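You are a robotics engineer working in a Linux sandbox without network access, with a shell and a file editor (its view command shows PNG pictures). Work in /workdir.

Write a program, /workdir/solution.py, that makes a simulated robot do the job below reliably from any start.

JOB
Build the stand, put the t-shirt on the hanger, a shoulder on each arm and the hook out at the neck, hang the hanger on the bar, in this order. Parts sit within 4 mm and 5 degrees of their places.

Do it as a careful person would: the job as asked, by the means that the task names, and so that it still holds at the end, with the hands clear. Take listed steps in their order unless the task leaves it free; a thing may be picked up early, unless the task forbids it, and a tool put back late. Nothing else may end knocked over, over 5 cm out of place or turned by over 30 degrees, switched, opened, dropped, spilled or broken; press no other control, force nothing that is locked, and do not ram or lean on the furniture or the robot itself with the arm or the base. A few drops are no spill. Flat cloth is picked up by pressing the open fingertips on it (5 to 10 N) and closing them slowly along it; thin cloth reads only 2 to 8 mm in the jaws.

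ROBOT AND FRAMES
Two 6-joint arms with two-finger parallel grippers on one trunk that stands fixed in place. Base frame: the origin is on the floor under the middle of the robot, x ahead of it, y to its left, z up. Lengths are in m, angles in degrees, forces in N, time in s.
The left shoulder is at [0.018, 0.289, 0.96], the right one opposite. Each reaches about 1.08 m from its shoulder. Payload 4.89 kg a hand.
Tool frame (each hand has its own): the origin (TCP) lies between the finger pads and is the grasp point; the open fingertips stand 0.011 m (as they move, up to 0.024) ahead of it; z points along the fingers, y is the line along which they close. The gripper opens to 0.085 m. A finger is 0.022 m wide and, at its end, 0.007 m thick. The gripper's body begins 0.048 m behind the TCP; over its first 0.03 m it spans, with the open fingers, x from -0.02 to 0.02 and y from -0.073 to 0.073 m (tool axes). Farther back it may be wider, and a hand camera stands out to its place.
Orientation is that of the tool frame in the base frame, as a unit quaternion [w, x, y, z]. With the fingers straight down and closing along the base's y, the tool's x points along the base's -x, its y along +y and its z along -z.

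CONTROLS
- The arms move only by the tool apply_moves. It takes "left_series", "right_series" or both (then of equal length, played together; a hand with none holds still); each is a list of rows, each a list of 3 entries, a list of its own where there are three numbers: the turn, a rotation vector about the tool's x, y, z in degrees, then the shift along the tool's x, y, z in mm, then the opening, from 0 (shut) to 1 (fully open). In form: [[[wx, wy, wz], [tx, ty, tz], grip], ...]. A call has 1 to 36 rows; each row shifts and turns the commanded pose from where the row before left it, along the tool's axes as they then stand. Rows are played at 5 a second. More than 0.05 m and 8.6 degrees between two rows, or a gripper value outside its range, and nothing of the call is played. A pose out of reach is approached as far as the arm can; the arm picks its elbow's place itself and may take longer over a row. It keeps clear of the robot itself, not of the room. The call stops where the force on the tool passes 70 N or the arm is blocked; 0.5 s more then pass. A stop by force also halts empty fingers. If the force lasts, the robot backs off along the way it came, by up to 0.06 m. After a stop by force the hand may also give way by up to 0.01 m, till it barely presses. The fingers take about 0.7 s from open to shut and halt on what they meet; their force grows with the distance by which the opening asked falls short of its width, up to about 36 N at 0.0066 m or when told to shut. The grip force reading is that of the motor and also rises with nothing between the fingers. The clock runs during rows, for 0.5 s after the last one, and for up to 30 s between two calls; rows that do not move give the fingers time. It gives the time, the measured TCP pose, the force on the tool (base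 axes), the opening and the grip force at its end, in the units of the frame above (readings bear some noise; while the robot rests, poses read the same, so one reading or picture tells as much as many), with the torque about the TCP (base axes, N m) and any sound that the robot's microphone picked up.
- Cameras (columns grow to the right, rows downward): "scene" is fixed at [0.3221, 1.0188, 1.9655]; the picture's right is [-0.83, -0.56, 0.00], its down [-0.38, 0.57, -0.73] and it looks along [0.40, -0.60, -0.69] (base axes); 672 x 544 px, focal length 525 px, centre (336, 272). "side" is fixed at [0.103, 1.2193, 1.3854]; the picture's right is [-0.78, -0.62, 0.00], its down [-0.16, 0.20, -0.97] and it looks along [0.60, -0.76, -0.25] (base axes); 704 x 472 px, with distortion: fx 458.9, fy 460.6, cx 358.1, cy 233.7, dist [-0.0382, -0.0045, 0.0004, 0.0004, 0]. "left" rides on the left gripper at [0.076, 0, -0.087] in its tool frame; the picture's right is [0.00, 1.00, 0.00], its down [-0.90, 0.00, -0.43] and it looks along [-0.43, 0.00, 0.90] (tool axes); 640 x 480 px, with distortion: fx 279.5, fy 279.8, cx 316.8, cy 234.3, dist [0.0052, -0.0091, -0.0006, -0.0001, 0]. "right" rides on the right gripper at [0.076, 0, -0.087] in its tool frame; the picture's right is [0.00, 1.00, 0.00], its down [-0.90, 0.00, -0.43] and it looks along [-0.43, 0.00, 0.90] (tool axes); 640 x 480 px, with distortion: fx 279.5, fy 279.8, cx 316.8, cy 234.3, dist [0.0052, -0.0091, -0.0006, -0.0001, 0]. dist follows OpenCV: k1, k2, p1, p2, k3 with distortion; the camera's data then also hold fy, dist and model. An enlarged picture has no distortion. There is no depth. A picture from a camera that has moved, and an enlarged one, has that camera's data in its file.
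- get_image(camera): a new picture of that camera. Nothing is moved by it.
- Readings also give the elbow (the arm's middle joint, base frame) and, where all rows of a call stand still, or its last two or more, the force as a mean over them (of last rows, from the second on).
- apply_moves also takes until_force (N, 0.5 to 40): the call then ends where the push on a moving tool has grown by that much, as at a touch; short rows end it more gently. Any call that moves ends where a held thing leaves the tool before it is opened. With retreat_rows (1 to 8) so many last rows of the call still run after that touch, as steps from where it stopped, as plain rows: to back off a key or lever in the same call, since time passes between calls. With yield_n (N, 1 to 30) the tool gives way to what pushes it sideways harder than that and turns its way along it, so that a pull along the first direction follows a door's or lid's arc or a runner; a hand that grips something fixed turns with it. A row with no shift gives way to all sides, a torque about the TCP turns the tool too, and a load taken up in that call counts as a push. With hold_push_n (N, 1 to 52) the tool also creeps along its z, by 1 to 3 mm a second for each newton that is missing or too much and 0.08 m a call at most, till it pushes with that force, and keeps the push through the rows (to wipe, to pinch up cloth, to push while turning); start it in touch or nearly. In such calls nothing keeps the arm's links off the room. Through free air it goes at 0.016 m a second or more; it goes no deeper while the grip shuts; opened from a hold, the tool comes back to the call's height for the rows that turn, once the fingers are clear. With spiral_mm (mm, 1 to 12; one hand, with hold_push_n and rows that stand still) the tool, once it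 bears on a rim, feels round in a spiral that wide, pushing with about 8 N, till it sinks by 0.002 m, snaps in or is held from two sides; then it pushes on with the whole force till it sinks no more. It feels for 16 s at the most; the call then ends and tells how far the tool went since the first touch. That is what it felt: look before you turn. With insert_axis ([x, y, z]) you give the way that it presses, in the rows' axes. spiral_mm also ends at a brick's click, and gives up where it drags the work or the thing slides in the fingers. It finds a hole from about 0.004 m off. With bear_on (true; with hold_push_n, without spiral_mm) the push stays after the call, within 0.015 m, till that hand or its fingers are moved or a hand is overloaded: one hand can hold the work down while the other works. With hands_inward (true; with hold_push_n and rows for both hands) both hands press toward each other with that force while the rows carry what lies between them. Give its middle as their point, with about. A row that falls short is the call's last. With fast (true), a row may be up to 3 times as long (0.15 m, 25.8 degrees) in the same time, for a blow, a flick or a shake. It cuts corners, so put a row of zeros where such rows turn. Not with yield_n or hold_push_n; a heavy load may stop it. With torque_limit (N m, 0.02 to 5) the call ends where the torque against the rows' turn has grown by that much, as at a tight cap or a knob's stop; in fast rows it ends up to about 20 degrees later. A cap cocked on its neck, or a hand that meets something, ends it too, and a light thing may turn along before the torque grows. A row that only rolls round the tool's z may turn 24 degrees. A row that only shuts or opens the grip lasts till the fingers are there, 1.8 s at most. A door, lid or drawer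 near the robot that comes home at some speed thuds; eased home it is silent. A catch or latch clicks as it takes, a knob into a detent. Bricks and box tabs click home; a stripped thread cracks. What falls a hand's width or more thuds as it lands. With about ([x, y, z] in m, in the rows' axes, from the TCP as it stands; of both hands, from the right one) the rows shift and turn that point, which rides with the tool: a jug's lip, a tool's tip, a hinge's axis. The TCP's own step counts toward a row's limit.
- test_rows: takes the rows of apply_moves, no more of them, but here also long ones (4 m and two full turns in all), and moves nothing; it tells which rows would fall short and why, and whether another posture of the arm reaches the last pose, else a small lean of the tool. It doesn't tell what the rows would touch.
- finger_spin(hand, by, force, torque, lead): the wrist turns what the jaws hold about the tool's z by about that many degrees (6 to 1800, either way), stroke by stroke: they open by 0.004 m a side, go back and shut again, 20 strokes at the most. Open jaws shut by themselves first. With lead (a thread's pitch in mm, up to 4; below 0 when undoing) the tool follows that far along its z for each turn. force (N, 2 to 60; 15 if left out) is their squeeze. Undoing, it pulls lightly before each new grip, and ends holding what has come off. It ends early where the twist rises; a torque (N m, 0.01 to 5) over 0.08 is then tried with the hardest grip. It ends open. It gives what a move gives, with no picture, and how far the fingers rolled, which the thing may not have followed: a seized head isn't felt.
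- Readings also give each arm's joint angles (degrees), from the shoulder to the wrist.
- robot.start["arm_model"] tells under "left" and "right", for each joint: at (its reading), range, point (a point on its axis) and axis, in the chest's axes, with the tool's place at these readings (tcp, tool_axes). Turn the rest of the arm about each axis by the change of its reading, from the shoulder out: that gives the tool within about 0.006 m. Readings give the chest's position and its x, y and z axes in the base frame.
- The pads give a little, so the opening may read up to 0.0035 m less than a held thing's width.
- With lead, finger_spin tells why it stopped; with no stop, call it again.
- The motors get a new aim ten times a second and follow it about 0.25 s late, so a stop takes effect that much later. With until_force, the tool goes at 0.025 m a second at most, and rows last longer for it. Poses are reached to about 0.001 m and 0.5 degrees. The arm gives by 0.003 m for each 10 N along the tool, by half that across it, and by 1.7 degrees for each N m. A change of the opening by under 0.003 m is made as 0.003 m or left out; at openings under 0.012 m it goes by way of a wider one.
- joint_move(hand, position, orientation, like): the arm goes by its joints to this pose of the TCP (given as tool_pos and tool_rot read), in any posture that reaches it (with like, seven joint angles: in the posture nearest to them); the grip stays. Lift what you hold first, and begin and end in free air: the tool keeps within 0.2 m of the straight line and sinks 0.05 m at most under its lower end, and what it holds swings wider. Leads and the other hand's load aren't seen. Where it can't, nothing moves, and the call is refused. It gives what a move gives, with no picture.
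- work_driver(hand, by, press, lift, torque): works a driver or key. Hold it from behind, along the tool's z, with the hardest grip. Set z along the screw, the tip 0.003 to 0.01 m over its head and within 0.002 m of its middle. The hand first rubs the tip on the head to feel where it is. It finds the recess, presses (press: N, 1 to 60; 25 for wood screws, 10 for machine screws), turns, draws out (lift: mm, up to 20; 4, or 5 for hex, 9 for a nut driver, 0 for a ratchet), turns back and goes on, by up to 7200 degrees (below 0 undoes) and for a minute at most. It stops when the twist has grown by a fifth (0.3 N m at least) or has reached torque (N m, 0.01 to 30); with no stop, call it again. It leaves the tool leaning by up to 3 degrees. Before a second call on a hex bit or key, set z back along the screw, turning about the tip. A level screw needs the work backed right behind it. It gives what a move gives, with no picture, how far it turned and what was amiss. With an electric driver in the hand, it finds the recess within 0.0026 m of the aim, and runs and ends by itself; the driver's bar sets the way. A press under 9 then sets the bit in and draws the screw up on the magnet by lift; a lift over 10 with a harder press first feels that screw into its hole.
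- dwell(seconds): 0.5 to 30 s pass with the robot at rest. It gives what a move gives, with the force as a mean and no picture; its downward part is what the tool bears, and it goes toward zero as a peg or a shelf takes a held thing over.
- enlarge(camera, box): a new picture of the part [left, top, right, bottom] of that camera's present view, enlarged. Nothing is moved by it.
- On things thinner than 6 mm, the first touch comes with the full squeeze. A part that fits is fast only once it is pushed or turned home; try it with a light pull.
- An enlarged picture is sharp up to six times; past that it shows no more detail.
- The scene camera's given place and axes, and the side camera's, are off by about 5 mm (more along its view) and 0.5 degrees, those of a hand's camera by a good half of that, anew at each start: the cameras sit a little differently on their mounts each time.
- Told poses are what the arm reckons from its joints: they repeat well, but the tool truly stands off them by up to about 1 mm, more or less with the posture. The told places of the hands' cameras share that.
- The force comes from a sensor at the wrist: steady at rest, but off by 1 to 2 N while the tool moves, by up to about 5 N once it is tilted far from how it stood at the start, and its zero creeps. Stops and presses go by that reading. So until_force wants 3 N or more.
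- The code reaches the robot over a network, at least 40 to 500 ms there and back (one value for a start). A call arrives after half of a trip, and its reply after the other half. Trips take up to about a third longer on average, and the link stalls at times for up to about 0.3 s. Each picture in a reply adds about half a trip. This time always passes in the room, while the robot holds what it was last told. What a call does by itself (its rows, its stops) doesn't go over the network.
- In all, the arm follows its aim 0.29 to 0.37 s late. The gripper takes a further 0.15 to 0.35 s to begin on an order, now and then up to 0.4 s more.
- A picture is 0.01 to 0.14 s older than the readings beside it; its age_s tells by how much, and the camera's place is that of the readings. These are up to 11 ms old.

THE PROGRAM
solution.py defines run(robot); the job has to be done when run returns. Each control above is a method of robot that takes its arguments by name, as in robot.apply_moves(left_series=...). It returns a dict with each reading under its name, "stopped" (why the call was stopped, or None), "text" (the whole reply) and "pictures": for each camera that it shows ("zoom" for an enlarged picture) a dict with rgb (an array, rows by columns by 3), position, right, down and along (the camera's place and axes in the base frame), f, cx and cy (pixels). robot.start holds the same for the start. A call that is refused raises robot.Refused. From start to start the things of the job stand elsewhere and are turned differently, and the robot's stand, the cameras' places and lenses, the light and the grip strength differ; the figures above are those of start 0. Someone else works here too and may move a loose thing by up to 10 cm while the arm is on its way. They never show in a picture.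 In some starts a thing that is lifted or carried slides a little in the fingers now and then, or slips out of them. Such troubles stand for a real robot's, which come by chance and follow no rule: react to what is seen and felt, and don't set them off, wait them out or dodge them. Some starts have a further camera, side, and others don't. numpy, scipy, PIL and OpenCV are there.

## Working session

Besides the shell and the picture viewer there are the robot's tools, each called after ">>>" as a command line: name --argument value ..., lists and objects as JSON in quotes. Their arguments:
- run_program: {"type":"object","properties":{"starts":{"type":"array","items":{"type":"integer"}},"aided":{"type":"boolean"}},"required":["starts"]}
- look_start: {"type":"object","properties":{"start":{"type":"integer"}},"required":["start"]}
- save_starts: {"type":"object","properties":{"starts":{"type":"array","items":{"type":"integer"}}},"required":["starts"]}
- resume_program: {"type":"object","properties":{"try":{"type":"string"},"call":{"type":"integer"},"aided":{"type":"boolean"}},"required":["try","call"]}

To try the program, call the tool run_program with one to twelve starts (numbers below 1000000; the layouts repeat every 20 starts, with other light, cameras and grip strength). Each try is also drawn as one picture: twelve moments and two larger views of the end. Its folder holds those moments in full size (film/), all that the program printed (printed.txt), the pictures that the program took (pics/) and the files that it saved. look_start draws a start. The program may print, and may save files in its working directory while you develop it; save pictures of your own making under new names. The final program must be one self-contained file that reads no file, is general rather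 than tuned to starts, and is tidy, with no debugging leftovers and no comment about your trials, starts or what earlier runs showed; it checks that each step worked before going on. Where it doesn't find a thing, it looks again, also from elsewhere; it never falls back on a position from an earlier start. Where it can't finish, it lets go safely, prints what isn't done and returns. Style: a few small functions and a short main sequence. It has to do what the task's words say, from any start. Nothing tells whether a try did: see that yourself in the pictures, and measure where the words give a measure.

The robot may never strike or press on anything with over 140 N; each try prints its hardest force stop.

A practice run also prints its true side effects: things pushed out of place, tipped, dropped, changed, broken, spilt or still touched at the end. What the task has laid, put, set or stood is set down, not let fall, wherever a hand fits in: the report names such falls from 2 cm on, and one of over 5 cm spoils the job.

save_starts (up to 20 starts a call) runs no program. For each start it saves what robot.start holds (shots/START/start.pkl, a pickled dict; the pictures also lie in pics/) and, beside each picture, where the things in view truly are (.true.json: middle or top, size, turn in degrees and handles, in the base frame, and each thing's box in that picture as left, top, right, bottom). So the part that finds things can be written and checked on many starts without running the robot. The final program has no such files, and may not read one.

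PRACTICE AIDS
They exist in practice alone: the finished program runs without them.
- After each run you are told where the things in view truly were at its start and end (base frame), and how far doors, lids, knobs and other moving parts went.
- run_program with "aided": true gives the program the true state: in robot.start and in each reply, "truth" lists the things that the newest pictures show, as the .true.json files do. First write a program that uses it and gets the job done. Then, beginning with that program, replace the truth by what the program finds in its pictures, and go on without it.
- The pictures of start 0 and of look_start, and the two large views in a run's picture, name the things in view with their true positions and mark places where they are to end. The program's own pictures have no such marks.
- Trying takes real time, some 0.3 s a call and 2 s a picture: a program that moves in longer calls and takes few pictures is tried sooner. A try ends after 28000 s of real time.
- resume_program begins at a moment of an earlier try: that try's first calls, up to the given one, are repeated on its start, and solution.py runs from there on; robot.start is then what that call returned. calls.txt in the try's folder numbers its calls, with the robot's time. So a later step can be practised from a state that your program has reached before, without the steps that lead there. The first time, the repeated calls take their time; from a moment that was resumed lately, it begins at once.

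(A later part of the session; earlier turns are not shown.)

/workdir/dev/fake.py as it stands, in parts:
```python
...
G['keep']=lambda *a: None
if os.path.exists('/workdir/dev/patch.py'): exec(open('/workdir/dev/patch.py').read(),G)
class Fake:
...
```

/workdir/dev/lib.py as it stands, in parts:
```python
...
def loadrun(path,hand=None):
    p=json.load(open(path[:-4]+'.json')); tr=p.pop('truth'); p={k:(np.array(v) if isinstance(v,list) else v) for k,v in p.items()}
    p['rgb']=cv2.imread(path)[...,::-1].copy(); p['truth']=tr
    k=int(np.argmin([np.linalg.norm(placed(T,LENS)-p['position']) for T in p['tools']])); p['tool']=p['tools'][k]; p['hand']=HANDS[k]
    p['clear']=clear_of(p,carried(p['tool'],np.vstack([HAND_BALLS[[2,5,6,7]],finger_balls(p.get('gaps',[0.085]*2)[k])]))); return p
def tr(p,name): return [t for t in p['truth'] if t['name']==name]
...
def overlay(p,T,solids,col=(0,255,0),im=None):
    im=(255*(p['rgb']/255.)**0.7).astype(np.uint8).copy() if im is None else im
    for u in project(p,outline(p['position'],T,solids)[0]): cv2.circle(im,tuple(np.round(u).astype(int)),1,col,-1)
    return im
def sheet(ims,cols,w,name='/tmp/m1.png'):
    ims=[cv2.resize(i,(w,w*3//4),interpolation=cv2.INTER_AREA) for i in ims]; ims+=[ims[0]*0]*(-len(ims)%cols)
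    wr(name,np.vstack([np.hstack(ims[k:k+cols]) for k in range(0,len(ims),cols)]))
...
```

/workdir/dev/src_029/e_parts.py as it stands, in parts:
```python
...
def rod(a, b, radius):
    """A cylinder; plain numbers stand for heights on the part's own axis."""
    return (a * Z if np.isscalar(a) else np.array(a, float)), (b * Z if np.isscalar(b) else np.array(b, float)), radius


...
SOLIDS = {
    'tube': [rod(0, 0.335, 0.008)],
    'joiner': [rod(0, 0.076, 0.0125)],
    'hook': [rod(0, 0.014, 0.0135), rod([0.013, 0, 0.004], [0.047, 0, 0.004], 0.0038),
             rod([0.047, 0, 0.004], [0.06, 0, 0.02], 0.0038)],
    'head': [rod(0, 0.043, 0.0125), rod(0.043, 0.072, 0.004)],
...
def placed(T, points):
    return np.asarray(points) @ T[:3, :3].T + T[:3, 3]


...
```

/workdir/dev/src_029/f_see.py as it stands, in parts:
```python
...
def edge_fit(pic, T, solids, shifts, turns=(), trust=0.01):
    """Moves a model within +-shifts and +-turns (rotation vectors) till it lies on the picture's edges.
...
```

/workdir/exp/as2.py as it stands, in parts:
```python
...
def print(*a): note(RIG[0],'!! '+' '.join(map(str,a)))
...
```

```bash
cd /workdir && ls runs/ | grep ^029; ls runs/029_start204; for s in 201 228 215 217 219 204 206 209 213 207; do echo == $s; grep -E "^\[.*\] r*(e|g|i) " runs/029_start$s/log.txt | cut -c1-330; done
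```

```text
029_start200
029_start201
029_start204
029_start206
029_start207
029_start209
029_start213
029_start214
029_start215
029_start217
029_start219
029_start228
c_right.json
c_right.png
calls.txt
d_right.json
d_right.png
e_right.json
e_right.png
film
film.png
fit001.pkl
fit002.pkl
fit003.pkl
g_right.json
g_right.png
heap0.json
heap0.png
heap1.json
heap1.png
i_right.json
i_right.png
log.txt
neck145.json
neck145.png
neck147.json
neck147.png
neck149.json
neck149.png
pics
printed.txt
re_right.json
re_right.png
rg_right.json
rg_right.png
ri_right.json
ri_right.png
rre_right.json
rre_right.png
rrg_right.json
rrg_right.png
rri_right.json
rri_right.png
solution.py
== 201
[13:02:36 t=197.5] e gaps 0.0064 0.0016 F [-0.4  0.5  0.8] neckR [-23,3,31] tcp [-145,27,-132] FL [ 0.1487 -0.7993 -0.4889] TL [-0.0935 -0.0104 -0.0155] hanger [0,-4,-1] tilt 89 dyaw 1 neckH [-164,21,-100] sl ['-280,-34,-318', '-384,-23,77'] lean 12
[13:04:32 t=201.0] g gaps 0.0064 0.0016 F [-0.6  0.7  0.1] neckR [-22,8,34] tcp [60,38,-124] FL [ 0.8537 -0.1919 -1.1638] TL [-0.1149 -0.0905 -0.0539] hanger [0,-3,-1] tilt 89 dyaw 0 neckH [24,34,-104] sl ['124,-21,-298', '-243,-24,-91'] 
[13:06:13 t=204.2] i gaps 0.0068 0.002 F [-8.8 18.1 -2.1] neckR [-21,28,31] tcp [155,18,-151] FL [ 14.2173   1.0872 -14.9876] TL [ 0.0568 -0.2587  0.1519] hanger [3,-4,-0] tilt 89 dyaw -5 neckH [111,17,-133] sl ['146,-74,-271', '-166,-61,-83'] 
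== 228
[12:59:18 t=197.5] e gaps 0.0063 0.0015 F [-1.9  4.1 -4.2] neckR [-24,3,27] tcp [-144,29,-133] FL [ 0.1782 -0.8002  0.0888] TL [ 0.0042 -0.01   -0.0313] hanger [1,-0,-1] tilt 91 dyaw -1 neckH [-162,27,-102] sl ['-324,-36,-315', '-397,-39,54'] lean 8
[13:01:10 t=201.0] g gaps 0.0063 0.0015 F [-2.3  5.  -3.3] neckR [-23,5,30] tcp [60,35,-125] FL [ 0.7269 -0.8988 -1.1506] TL [-0.1001 -0.0408 -0.0349] hanger [1,-0,-0] tilt 91 dyaw -1 neckH [26,35,-109] sl ['94,-29,-320', '-243,-41,-119'] 
[13:02:57 t=204.3] i gaps 0.0063 0.0015 F [-8.1 15.  -5. ] neckR [-21,19,32] tcp [156,24,-155] FL [ 8.3836 -0.4537 -8.8612] TL [ 0.1748 -0.1704  0.0965] hanger [2,-0,1] tilt 90 dyaw -3 neckH [114,21,-146] sl ['115,-66,-277', '-178,-17,-110'] 
== 215
[12:58:36 t=191.3] e gaps 0.0065 0.0016 F [-0.9  0.7  1.4] neckR [-22,2,21] tcp [-144,29,-133] FL [-0.0584 -0.4988  0.5365] TL [ 0.0624 -0.0002  0.0103] hanger [-1,0,0] tilt 90 dyaw 1 neckH [-160,29,-107] sl ['-291,-42,-296', '-396,-33,64'] lean 0
[13:00:05 t=194.4] g gaps 0.0065 0.0016 F [-0.8  1.1  1.5] neckR [-23,3,23] tcp [60,35,-124] FL [ 0.2402 -0.8003 -0.5116] TL [-0.0083 -0.08    0.0352] hanger [-2,-0,-0] tilt 90 dyaw 1 neckH [30,39,-112] sl ['117,-36,-285', '-247,-33,-108'] 
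[13:01:35 t=197.1] i gaps 0.0068 0.0029 F [-10.6  22.9  -0.1] neckR [-20,20,24] tcp [151,20,-150] FL [ 16.0983   1.7491 -17.1536] TL [ 0.0964 -0.2785  0.1369] hanger [3,0,-0] tilt 91 dyaw -5 neckH [116,21,-137] sl ['122,-77,-262', '-181,-16,-104'] 
== 217
[13:08:45 t=232.5] e gaps 0.0064 0.0015 F [-1.7 -0.9  1.5] neckR [-23,2,23] tcp [-145,28,-134] FL [ 0.8573 -0.2002 -0.3391] TL [-0.0916 -0.0097 -0.1049] hanger [0,1,-0] tilt 91 dyaw 1 neckH [-162,28,-107] sl ['-326,-26,-296', '-395,-38,63'] lean 6
[13:10:52 t=236.3] g gaps 0.0064 0.0015 F [-2.9 -0.3  1.9] neckR [-20,4,27] tcp [61,35,-124] FL [ 0.8548  0.0958 -1.1619] TL [-0.1409 -0.0603 -0.0656] hanger [1,1,0] tilt 91 dyaw -0 neckH [30,35,-109] sl ['84,-20,-314', '-242,-39,-120'] 
[13:12:46 t=239.8] i gaps 0.0069 0.0024 F [-12.3  19.9  -1.2] neckR [-20,15,27] tcp [150,21,-151] FL [ 15.414    1.427  -16.4317] TL [ 0.1033 -0.2798  0.047 ] hanger [4,-1,0] tilt 89 dyaw -6 neckH [115,20,-144] sl ['98,-56,-268', '-177,-31,-123'] 
== 219
[13:01:29 t=192.4] e gaps 0.0065 0.0019 F [-0.1 -0.2 -1.9] neckR [-24,5,33] tcp [-144,28,-132] FL [-0.2132 -0.0009  0.6742] TL [ 0.0901 -0.0004  0.0433] hanger [0,-2,-1] tilt 88 dyaw 1 neckH [-163,22,-97] sl ['-294,-41,-317', '-400,-39,72'] lean 12
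[13:03:25 t=195.5] g gaps 0.0065 0.0019 F [ 0.2  0.  -2.1] neckR [-23,8,37] tcp [60,36,-125] FL [0.1295 0.1012 0.0548] TL [ 0.0413 -0.0395  0.0484] hanger [1,-2,-1] tilt 89 dyaw 1 neckH [21,31,-104] sl ['109,-38,-315', '-249,-40,-117'] 
[13:04:56 t=198.2] i gaps 0.0067 0.0019 F [-5.6 17.5 -4.2] neckR [-22,30,34] tcp [154,19,-152] FL [ 12.1895   1.3637 -13.1265] TL [ 0.1851 -0.2498  0.225 ] hanger [3,-5,-0] tilt 86 dyaw -4 neckH [107,16,-132] sl ['112,-79,-290', '-176,-59,-88'] 
== 204
[13:05:01 t=211.7] e gaps 0.0067 0.0015 F [0.8 2.  0. ] neckR [-23,5,36] tcp [-144,29,-133] FL [ 1.0107 -0.5054  0.6504] TL [ 0.1011  0.0199 -0.1048] hanger [-1,-4,-2] tilt 88 dyaw 2 neckH [-165,21,-96] sl ['-307,-28,-307', '-403,-21,64'] lean 22
[13:06:56 t=215.3] g gaps 0.0067 0.0015 F [0.4 1.8 0.2] neckR [-10,16,30] tcp [60,36,-125] FL [ 0.1566 -0.4992 -0.162 ] TL [-0.0752  0.0096  0.0274] hanger [0,-4,-2] tilt 89 dyaw 1 neckH [37,25,-100] sl ['81,-28,-328', '-240,-23,-119'] 
[13:08:40 t=218.6] i gaps 0.0065 0.0015 F [0.5 2.5 0. ] neckR [-22,11,33] tcp [162,26,-160] FL [-0.4272 -1.1974  0.8208] TL [0.0597 0.0201 0.0945] hanger [0,-8,-1] tilt 81 dyaw 2 neckH [121,24,-160] sl ['87,-62,-310', '-167,-26,-99'] 
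[13:12:06 t=225.4] re gaps 0.0065 0.0015 F [ 0.5  2.1 -0.3] neckR [-23,3,33] tcp [-142,20,-136] FL [ 0.6617 -1.0953  0.6874] TL [ 0.0773  0.0203 -0.0609] hanger [-0,-8,-0] tilt 83 dyaw 1 neckH [-163,13,-102] sl ['-269,-41,-329', '-350,-40,32'] 
[13:13:52 t=229.0] rg gaps 0.0065 0.0015 F [-0.1  2.3 -0.8] neckR [-23,2,34] tcp [60,37,-125] FL [ 0.8713 -0.5031  0.6386] TL [ 0.0511  0.01   -0.0932] hanger [1,-7,-1] tilt 83 dyaw 1 neckH [22,35,-111] sl ['124,-27,-319', '-185,-19,-109'] 
[13:15:39 t=232.4] ri gaps 0.0065 0.0015 F [-0.7  3.   0. ] neckR [-22,9,35] tcp [164,27,-159] FL [ 0.2891 -1.0007  0.745 ] TL [ 0.0781 -0.0003 -0.02  ] hanger [0,-8,-1] tilt 83 dyaw 1 neckH [122,23,-161] sl ['137,-61,-299', '-165,-55,-117'] 
[13:18:55 t=239.3] rre gaps 0.0065 0.0015 F [ 0.6  2.3 -0.2] neckR [-22,-0,33] tcp [-146,36,-130] FL [ 0.5887 -0.3024  1.4464] TL [ 0.1936  0.0291 -0.0444] hanger [-0,-7,-1] tilt 83 dyaw 1 neckH [-169,29,-98] sl ['-268,-23,-325', '-379,-20,11'] 
[13:20:45 t=243.0] rrg gaps 0.0065 0.0015 F [ 0.2  1.7 -0.2] neckR [-22,-2,34] tcp [61,36,-124] FL [-0.3339 -0.5018  0.5447] TL [0.0237 0.0399 0.0659] hanger [-0,-7,-1] tilt 83 dyaw 1 neckH [22,32,-113] sl ['127,-28,-318', '-182,-27,-144'] 
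[13:22:15 t=246.2] rri gaps 0.0065 0.0015 F [-0.5  3.2 -0.2] neckR [-22,9,34] tcp [162,27,-160] FL [ 0.3781 -1.6997  1.4656] TL [ 0.1689  0.0203 -0.0357] hanger [-0,-7,-1] tilt 83 dyaw 1 neckH [120,23,-162] sl ['135,-62,-300', '-165,-59,-115'] 
== 206
[12:59:46 t=170.1] e gaps 0.0065 0.0017 F [ 0.4 -0.8 -0.8] neckR [-24,1,27] tcp [-145,28,-133] FL [ 0.2776  0.0001 -0.0544] TL [-0.0193  0.0199 -0.0251] hanger [-0,-2,-2] tilt 90 dyaw 1 neckH [-165,26,-104] sl ['-289,-36,-328', '-403,-38,65'] lean 16
[13:01:29 t=173.2] g gaps 0.0068 0.0017 F [-0.5 -1.1 -0.2] neckR [-21,7,26] tcp [60,37,-124] FL [ 0.9719 -0.6954 -0.2488] TL [-0.0925 -0.0098 -0.121 ] hanger [-0,-2,-2] tilt 89 dyaw 1 neckH [30,38,-106] sl ['109,-29,-332', '-245,-37,-121'] 
[13:03:02 t=175.9] i gaps 0.0065 0.0017 F [-0.2  0.5 -0.6] neckR [-23,12,25] tcp [163,25,-159] FL [ 0.5308 -0.9023  0.0646] TL [-0.0355  0.0097 -0.0524] hanger [-0,-6,-0] tilt 82 dyaw 2 neckH [128,27,-157] sl ['120,-69,-318', '-166,-37,-107'] 
[13:06:22 t=182.0] re gaps 0.0065 0.0017 F [ 0.4 -0.9 -0.3] neckR [-23,2,27] tcp [-142,21,-136] FL [ 0.5289 -0.1977 -0.2473] TL [-0.0358  0.02   -0.0723] hanger [-0,-6,-1] tilt 82 dyaw 2 neckH [-161,18,-107] sl ['-278,-44,-337', '-346,-51,31'] 
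[13:07:51 t=185.1] rg gaps 0.0065 0.0017 F [ 0.  -0.9 -1.1] neckR [-24,-1,27] tcp [60,37,-125] FL [ 0.2176 -0.3007  0.0475] TL [-0.034  -0.0099 -0.0122] hanger [0,-6,-1] tilt 82 dyaw 2 neckH [25,38,-115] sl ['121,-33,-331', '-189,-34,-106'] 
[13:09:22 t=187.8] ri gaps 0.0065 0.0017 F [-0.3 -0.3  0. ] neckR [-23,8,27] tcp [162,27,-160] FL [ 0.5633 -0.2996  0.1514] TL [-0.0097 -0.0101 -0.07  ] hanger [-0,-6,-0] tilt 82 dyaw 2 neckH [125,28,-161] sl ['128,-66,-315', '-170,-39,-122'] 
[13:12:33 t=193.9] rre gaps 0.0065 0.0017 F [ 0.2 -0.8 -0.1] neckR [-24,-2,27] tcp [-148,35,-129] FL [ 0.4156 -0.2993  0.2787] TL [ 0.0305  0.0196 -0.0639] hanger [-1,-6,-1] tilt 83 dyaw 1 neckH [-171,33,-101] sl ['-281,-31,-330', '-365,-21,28'] 
[13:14:05 t=197.0] rrg gaps 0.0065 0.0017 F [-0.2 -1.2 -0.9] neckR [-21,-5,28] tcp [61,36,-125] FL [ 0.4606 -0.3009  0.1931] TL [ 0.      0.0102 -0.0412] hanger [-1,-6,-1] tilt 83 dyaw 1 neckH [25,35,-119] sl ['122,-32,-331', '-184,-26,-123'] 
[13:15:34 t=199.8] rri gaps 0.0065 0.0017 F [-0.2 -0.2 -0.2] neckR [-22,7,29] tcp [162,28,-159] FL [0.452  0.1016 0.4953] TL [ 0.0687  0.0103 -0.0507] hanger [-0,-5,-0] tilt 83 dyaw 2 neckH [125,27,-161] sl ['131,-65,-314', '-167,-42,-122'] 
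== 209
[13:00:30 t=207.5] e gaps 0.0064 0.0015 F [-1.9  2.6  0.2] neckR [-23,2,23] tcp [-145,28,-132] FL [ 0.5631 -0.1009  0.2296] TL [ 0.0197 -0.0099 -0.0701] hanger [0,-4,-1] tilt 88 dyaw -1 neckH [-162,28,-104] sl ['-291,-42,-308', '-387,-42,73'] lean 14
[13:02:32 t=211.3] g gaps 0.0064 0.0015 F [-2.9  3.5  0.3] neckR [-19,6,23] tcp [60,34,-125] FL [ 1.168  -0.0965  0.08  ] TL [-0.0003 -0.0208 -0.1455] hanger [1,-4,-1] tilt 88 dyaw 0 neckH [33,35,-110] sl ['96,-44,-320', '-236,-40,-105'] 
[13:04:32 t=214.6] i gaps 0.0064 0.0015 F [-1.5  0.6 -0.2] neckR [-23,5,24] tcp [163,27,-160] FL [ 0.0911 -0.4001  0.2857] TL [ 0.0285 -0.0101 -0.0092] hanger [0,-5,-0] tilt 87 dyaw -0 neckH [130,30,-164] sl ['106,-74,-303', '-168,-21,-120'] 
[13:07:56 t=221.5] re gaps 0.0064 0.0015 F [-2.   2.   0.4] neckR [-23,1,23] tcp [-142,22,-135] FL [ 0.5906 -0.4011 -0.5747] TL [-0.0882 -0.0097 -0.0665] hanger [0,-5,-1] tilt 87 dyaw -1 neckH [-160,22,-108] sl ['-279,-48,-321', '-350,-41,28'] 
[13:10:03 t=225.4] rg gaps 0.0064 0.0015 F [-2.8  2.8  0.6] neckR [-21,3,24] tcp [62,34,-126] FL [ 1.1295 -0.8923  0.3132] TL [ 0.0102 -0.0111 -0.1482] hanger [1,-4,-0] tilt 87 dyaw -0 neckH [32,36,-113] sl ['112,-42,-320', '-183,-25,-111'] 
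[13:12:08 t=228.9] ri gaps 0.0064 0.0015 F [-1.6  0.8  0.3] neckR [-22,6,24] tcp [162,27,-161] FL [ 0.2143 -1.1014  0.032 ] TL [-0.0188 -0.0099 -0.0255] hanger [1,-5,-1] tilt 87 dyaw -1 neckH [129,29,-163] sl ['118,-72,-304', '-167,-48,-138'] 
[13:15:51 t=235.8] rre gaps 0.0064 0.0015 F [-1.8  2.7  0.2] neckR [-21,3,24] tcp [-146,37,-130] FL [ 0.9528 -0.3045  0.3599] TL [ 0.0298  0.0006 -0.1229] hanger [0,-5,-0] tilt 87 dyaw -1 neckH [-163,35,-102] sl ['-277,-32,-320', '-394,-11,-5'] 
[13:17:55 t=239.6] rrg gaps 0.0064 0.0015 F [-2.9  3.2  0.4] neckR [-21,3,24] tcp [59,35,-125] FL [ 0.4803 -0.1994 -0.1397] TL [-0.0417 -0.0004 -0.0712] hanger [1,-5,-1] tilt 87 dyaw -1 neckH [30,37,-112] sl ['112,-40,-321', '-193,-19,-172'] 
[13:19:41 t=243.0] rri gaps 0.0064 0.0015 F [-1.4  0.8 -0.2] neckR [-21,6,24] tcp [163,27,-160] FL [ 0.5021 -0.6009  0.2583] TL [ 0.0166 -0.0101 -0.0789] hanger [-0,-5,-0] tilt 87 dyaw -1 neckH [130,29,-162] sl ['124,-72,-303', '-163,-47,-134'] 
== 213
[12:59:22 t=210.6] e gaps 0.0068 0.0017 F [-0.4  1.3 -1.3] neckR [-25,6,28] tcp [-146,29,-132] FL [ 0.3462 -0.2004 -0.7211] TL [-0.1348  0.0104 -0.0426] hanger [-1,-3,-1] tilt 89 dyaw 2 neckH [-162,27,-98] sl ['-295,-29,-319', '-393,-37,75'] lean 16
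[13:00:56 t=214.2] g gaps 0.0068 0.0017 F [-0.4  0.9 -1.1] neckR [-16,13,25] tcp [59,36,-125] FL [ 1.5286 -0.7943  0.568 ] TL [ 0.0251 -0.0098 -0.2044] hanger [-1,-3,-1] tilt 89 dyaw 2 neckH [35,33,-103] sl ['100,-27,-330', '-239,-36,-105'] 
[13:02:41 t=217.3] i gaps 0.0068 0.0017 F [-1.3  0.6 -0.7] neckR [-23,14,26] tcp [162,26,-161] FL [-0.2529 -0.1022 -0.3249] TL [-0.0955  0.0001  0.0312] hanger [-0,-7,-1] tilt 81 dyaw 3 neckH [125,28,-156] sl ['113,-64,-317', '-158,-35,-82'] 
[13:06:18 t=224.0] re gaps 0.0068 0.0017 F [-0.4  0.6 -0.5] neckR [-25,4,28] tcp [-141,19,-137] FL [ 0.6306 -0.6964  0.0854] TL [-0.0142  0.0098 -0.0849] hanger [1,-7,-1] tilt 82 dyaw 3 neckH [-160,17,-104] sl ['-273,-43,-332', '-236,-52,-5'] 
[13:07:59 t=227.6] rg gaps 0.0068 0.0017 F [-0.6  0.7 -1. ] neckR [-26,3,26] tcp [60,37,-125] FL [ 1.0198 -0.999  -0.4148] TL [-0.0951  0.0007 -0.1558] hanger [-0,-7,-1] tilt 83 dyaw 2 neckH [26,42,-111] sl ['122,-29,-325', '-150,-38,-74'] 
[13:09:42 t=230.8] ri gaps 0.0068 0.0017 F [-0.7  0.3 -0.2] neckR [-20,14,26] tcp [161,28,-159] FL [ 0.8684 -0.5928 -0.2728] TL [-0.0697 -0.0004 -0.1332] hanger [-0,-7,-1] tilt 83 dyaw 3 neckH [126,28,-154] sl ['128,-63,-311', '-123,-73,-45'] 
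[13:12:55 t=237.5] rre gaps 0.0068 0.0017 F [-0.2  0.6 -0.6] neckR [-21,7,29] tcp [-147,36,-130] FL [-0.4074  0.2998 -0.533 ] TL [-0.0979  0.0098  0.0634] hanger [0,-6,-1] tilt 83 dyaw 3 neckH [-162,30,-98] sl ['-273,-26,-328', '-267,-36,7'] 
[13:14:40 t=241.1] rrg gaps 0.0068 0.0017 F [-0.8  0.9 -0.8] neckR [-24,5,30] tcp [61,36,-125] FL [ 0.6512 -1.2     0.2755] TL [-0.0115  0.     -0.0817] hanger [0,-6,-1] tilt 83 dyaw 2 neckH [26,36,-109] sl ['124,-31,-324', '-162,-27,-90'] 
[13:16:13 t=244.2] rri gaps 0.0068 0.0017 F [-1.2  0.7 -0.1] neckR [-19,16,26] tcp [162,27,-159] FL [ 0.9845 -1.3003  0.0017] TL [-0.0248  0.0003 -0.1311] hanger [-1,-6,-0] tilt 83 dyaw 3 neckH [127,26,-151] sl ['133,-64,-308', '-145,-43,-136'] 
== 207
[13:02:20 t=199.5] e gaps 0.0065 0.0014 F [ 0.7 -0.7 -0.5] neckR [-23,-1,27] tcp [-143,27,-133] FL [ 0.0071 -0.2982  0.6716] TL [0.0851 0.03   0.0079] hanger [0,-3,0] tilt 87 dyaw -1 neckH [-165,25,-104] sl ['-291,-41,-296', '-411,-31,62'] lean 12
[13:04:28 t=202.8] g gaps 0.0065 0.0014 F [ 0.7 -1.2 -0.7] neckR [-12,5,28] tcp [59,36,-125] FL [ 0.0775 -0.3998  0.1848] TL [-0.0001  0.02    0.    ] hanger [0,-4,0] tilt 87 dyaw -2 neckH [32,28,-112] sl ['85,-36,-313', '-248,-31,-125'] 
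[13:06:06 t=205.6] i gaps 0.0065 0.0014 F [-0.5  0.1  0.1] neckR [-20,13,25] tcp [163,26,-161] FL [ 0.0678 -0.6984  0.4095] TL [0.0081 0.0001 0.0183] hanger [1,-4,-0] tilt 86 dyaw -2 neckH [128,26,-156] sl ['97,-72,-294', '-172,-25,-109'] 
[13:09:29 t=211.9] re gaps 0.0061 0.0014 F [ 0.3 -0.5 -0.6] neckR [-12,5,26] tcp [-140,20,-137] FL [ 0.4483 -0.0986  0.222 ] TL [ 0.0401  0.0201 -0.0359] hanger [1,-3,-0] tilt 86 dyaw -1 neckH [-153,10,-112] sl ['-282,-47,-307', '-345,-43,26'] 
[13:11:21 t=215.1] rg gaps 0.0061 0.0014 F [ 0.8 -1.  -0.9] neckR [-17,8,26] tcp [59,37,-125] FL [ 0.3903 -0.3016  0.1634] TL [-0.0076  0.0001 -0.0185] hanger [1,-3,-0] tilt 87 dyaw -2 neckH [32,35,-108] sl ['95,-33,-312', '-192,-26,-111'] 
[13:13:03 t=218.0] ri gaps 0.0061 0.0014 F [-0.6  0.1 -0.6] neckR [-19,14,25] tcp [163,26,-160] FL [-0.0621 -0.5986  0.3575] TL [0.0121 0.0201 0.0274] hanger [2,-4,0] tilt 86 dyaw -2 neckH [129,26,-154] sl ['108,-71,-294', '-170,-22,-118'] 
[13:16:36 t=224.2] rre gaps 0.0061 0.0014 F [ 0.5 -0.6 -0.3] neckR [-13,3,27] tcp [-148,37,-130] FL [ 0.1753 -0.4003 -0.1379] TL [-0.0313  0.0201 -0.0039] hanger [1,-3,0] tilt 86 dyaw -2 neckH [-162,26,-105] sl ['-286,-30,-302', '-352,-23,35'] 
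[13:18:35 t=227.5] rrg gaps 0.0061 0.0014 F [ 0.6 -1.1 -0.4] neckR [-17,6,28] tcp [61,36,-124] FL [ 0.0762 -0.2993  0.186 ] TL [ 0.0055  0.01   -0.013 ] hanger [1,-4,1] tilt 86 dyaw -2 neckH [32,32,-108] sl ['103,-35,-310', '-191,-36,-121'] 
[13:20:13 t=230.4] rri gaps 0.0061 0.0014 F [-0.4  0.2 -0.7] neckR [-15,13,27] tcp [162,26,-160] FL [ 0.0162 -0.6997  0.5386] TL [0.062  0.0198 0.0164] hanger [1,-3,1] tilt 86 dyaw -2 neckH [129,21,-155] sl ['111,-70,-294', '-154,-71,-88'] 
```

```bash
cd /workdir && cat > dev/hfit.py <<'EOF'
import sys; sys.path.insert(0,'/workdir/dev')
from lib import *
ims=[]
for s in sys.argv[2:]:
    p=loadrun(f'runs/029_start{s}/{sys.argv[1]}_right.png')
    H=p['tools'][0]@p['held']
    im=overlay(p,H,SOLIDS['hanger'])
    im=im[::-1,::-1].copy(); cv2.putText(im,s,(10,30),0,1,(255,255,0),2); ims.append(im)
sheet(ims,3,640)
EOF
python3 dev/hfit.py e 201 228 215 204 206 209
```

```text
(no output)
```

View /tmp/m1.png

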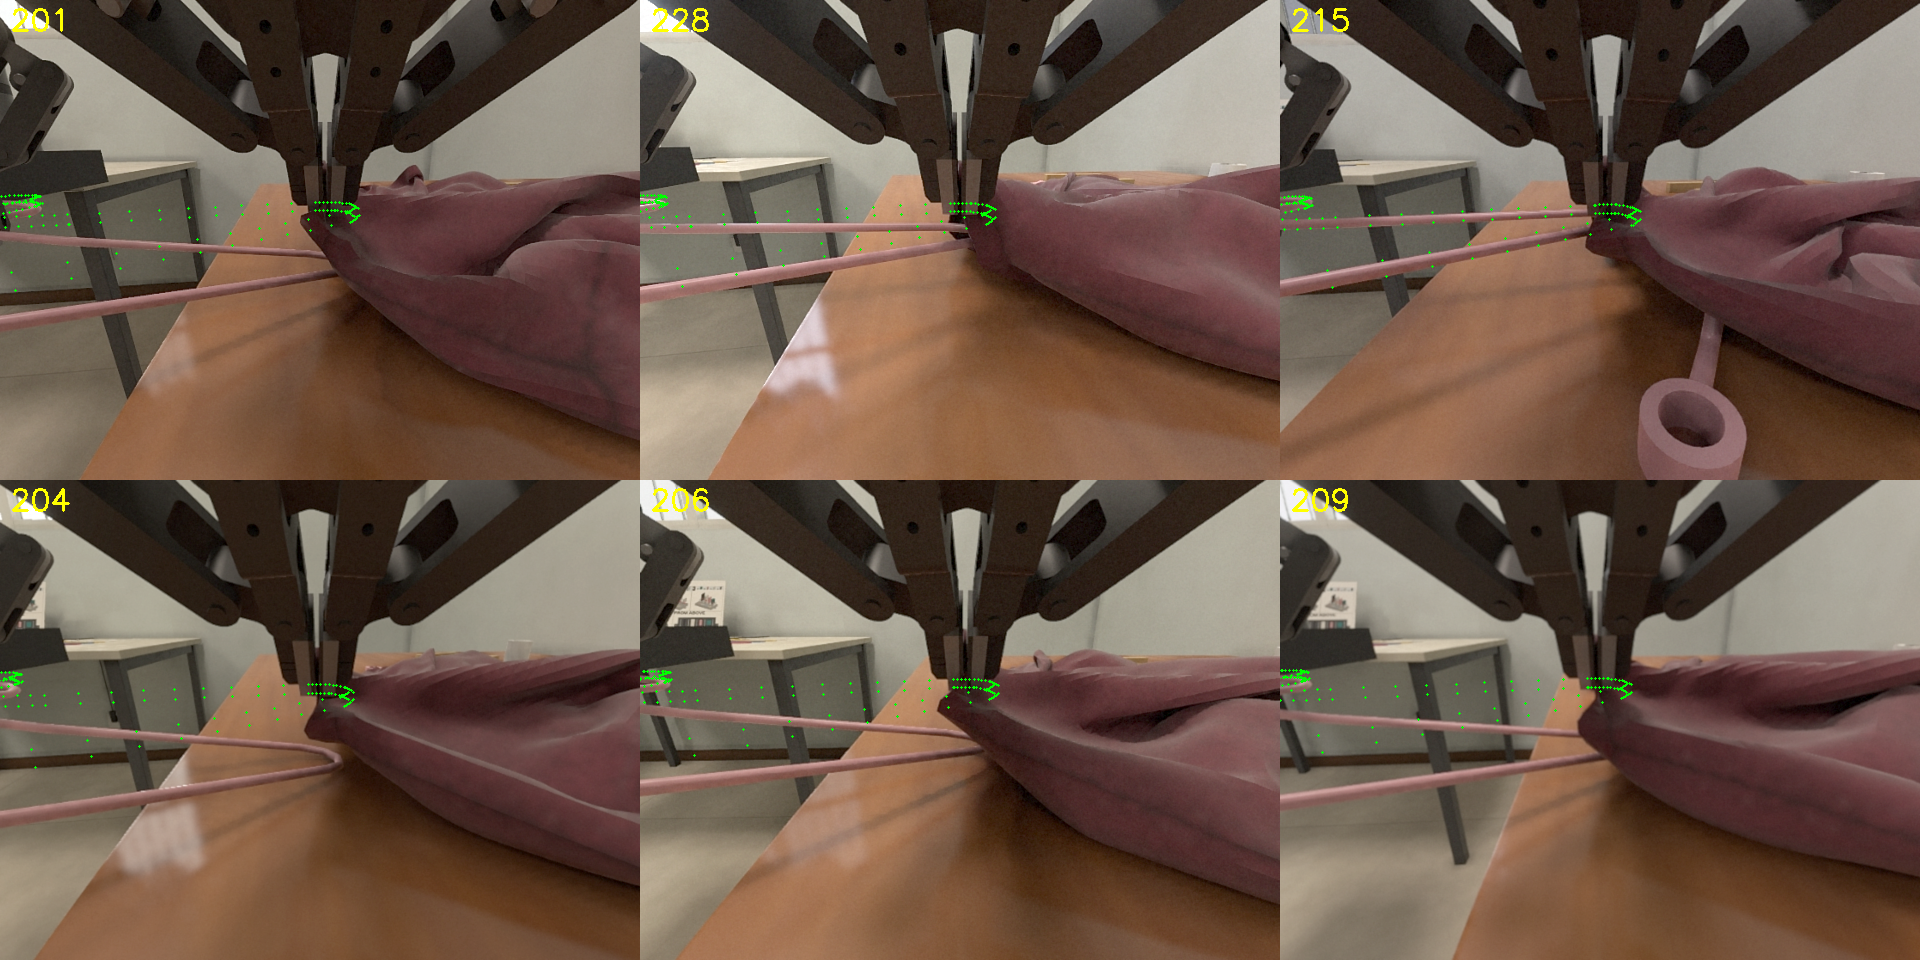

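```bash
cd /workdir && cat > dev/hfit.py <<'EOF'
import sys; sys.path.insert(0,'/workdir/dev')
from lib import *
ims=[]
WIRE=[rod([a[0],0,a[1]],[b[0],0,b[1]],0.0025) for a,b in (((-0.168,-0.1215),(-0.1,-0.1215)),((-0.1,-0.1215),(-0.03,-0.1215)),((-0.048,-0.037),(-0.11,-0.0624)),((-0.11,-0.0624),(-0.17,-0.087)))]
for f in sorted(glob.glob('runs/029_start*/*e_right.png')):
    p=loadrun(f); s=f[14:-10]
    H=p['tools'][0]@p['held']; x,y,z=H[:3,:3].T
    t0=time.time()
    sc,F=edge_fit(p,H,WIRE,[0.002*y],[12*x,16*z])
    D=np.linalg.inv(H)@F; t=tr(p,'hanger')[0]
    print(s,f'{sc:.2f}',(D[:3,3]*1000).round(1),np.degrees(Rotation.from_matrix(D[:3,:3]).as_rotvec()).round(1),'nose',round(placed(D,[-0.184,0,-0.104])[1]*1000),'B',round(placed(D,[0.184,0,-0.104])[1]*1000),'truth c',((t['centre']-placed(F,[0,0,-.024]))@H[:3,:3]*1000).round(1),t['tilt'],round(np.degrees(np.arccos(F[2,2])),1),round(time.time()-t0,2))
    im=overlay(p,F,SOLIDS['hanger'])
    im=im[::-1,::-1].copy(); cv2.putText(im,s,(10,30),0,1,(255,255,0),2); ims.append(im)
sheet(ims,5,400)
EOF
python3 dev/hfit.py
```

```text
201/e 0.78 [ 0.  -1.8  0. ] [-1.3 -0.   9.4] nose -34 B 26 truth c [ 0.1 -1.6 -1.4] 89 88.7 0.17
204/e 0.74 [ 0.  -2.9  0. ] [-2.1 -0.  10.4] nose -40 B 26 truth c [-0.6 -0.4 -1.9] 88 87.8 0.12
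204/re 0.69 [ 0.  -3.4  0. ] [-6.4  0.   8. ] nose -41 B 11 truth c [-0.6 -2.2 -0.5] 83 83.8 0.18
204/rre 0.76 [-0.  -2.6  0. ] [-6.8  0.   6.7] nose -36 B 7 truth c [-0.2 -1.6 -1.4] 83 83.3 0.13
206/e 0.82 [ 0.  -0.3 -0. ] [-0.1 -0.  10.4] nose -34 B 33 truth c [-0.4 -1.5 -1.7] 90 90.0 0.12
206/re 0.78 [ 0.  -0.1  0. ] [-8.2 -0.   7.3] nose -38 B 8 truth c [-0.5 -2.1 -1.5] 82 81.7 0.12
206/rre 0.81 [ 0.  -0.4  0. ] [-6.9 -0.   6.7] nose -34 B 9 truth c [-0.8 -2.9 -1. ] 83 83.4 0.14
207/e 0.82 [-0.  -0.3 -0. ] [-3.7 -0.  12.2] nose -46 B 32 truth c [ 0.3 -1.6  0.2] 87 86.5 0.11
207/re 0.83 [ 0.  -0.2  0. ] [-5.1  0.  12.5] nose -49 B 30 truth c [ 0.7 -1.1 -0.1] 86 84.9 0.13
207/rre 0.83 [-0.  -0.2  0. ] [-4.6 -0.   7.8] nose -33 B 17 truth c [ 0.9 -1.4  0.3] 86 85.3 0.13
209/e 0.79 [ 0.  -3.2  0. ] [-2.4  0.   8.9] nose -36 B 21 truth c [ 0.2  0.1 -1. ] 88 87.5 0.13
209/re 0.72 [-0.  -1.3  0. ] [-3.7  0.   7. ] nose -31 B 15 truth c [ 0.2 -1.7 -1. ] 87 86.3 0.12
209/rre 0.73 [-0.  -1.7  0. ] [-3.9  0.   6.6] nose -30 B 12 truth c [-0.  -1.9 -0.1] 87 85.8 0.13
213/e 0.75 [ 0.  -1.8  0. ] [-1.  -0.  11.7] nose -41 B 34 truth c [-1.3 -0.6 -1.2] 89 89.0 0.14
213/re 0.75 [-0.  -2.8  0. ] [-7.8  0.   6.5] nose -38 B 4 truth c [ 0.5 -0.5 -0.9] 82 82.3 0.17
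213/rre 0.75 [-0.  -3.3  0. ] [-6.4  0.   5.3] nose -32 B 2 truth c [ 0.1 -0.2 -1. ] 83 83.6 0.14
215/e 0.76 [-0.   0.1 -0. ] [0.2 0.  0.7] nose -2 B 3 truth c [-0.8 -0.1  0.1] 90 90.4 0.13
217/e 0.77 [-0.  0. -0.] [ 1.6 -0.   2.4] nose -5 B 11 truth c [ 0.4  0.4 -0.2] 91 91.5 0.14
219/e 0.80 [ 0.  -2.3  0. ] [-0.7 -0.   9.2] nose -33 B 26 truth c [ 0.3  0.3 -0.9] 88 89.1 0.13
228/e 0.76 [-0.  -0.4  0. ] [0.4 0.  3.9] nose -12 B 13 truth c [ 1.1  0.  -0.6] 91 90.4 0.12
```

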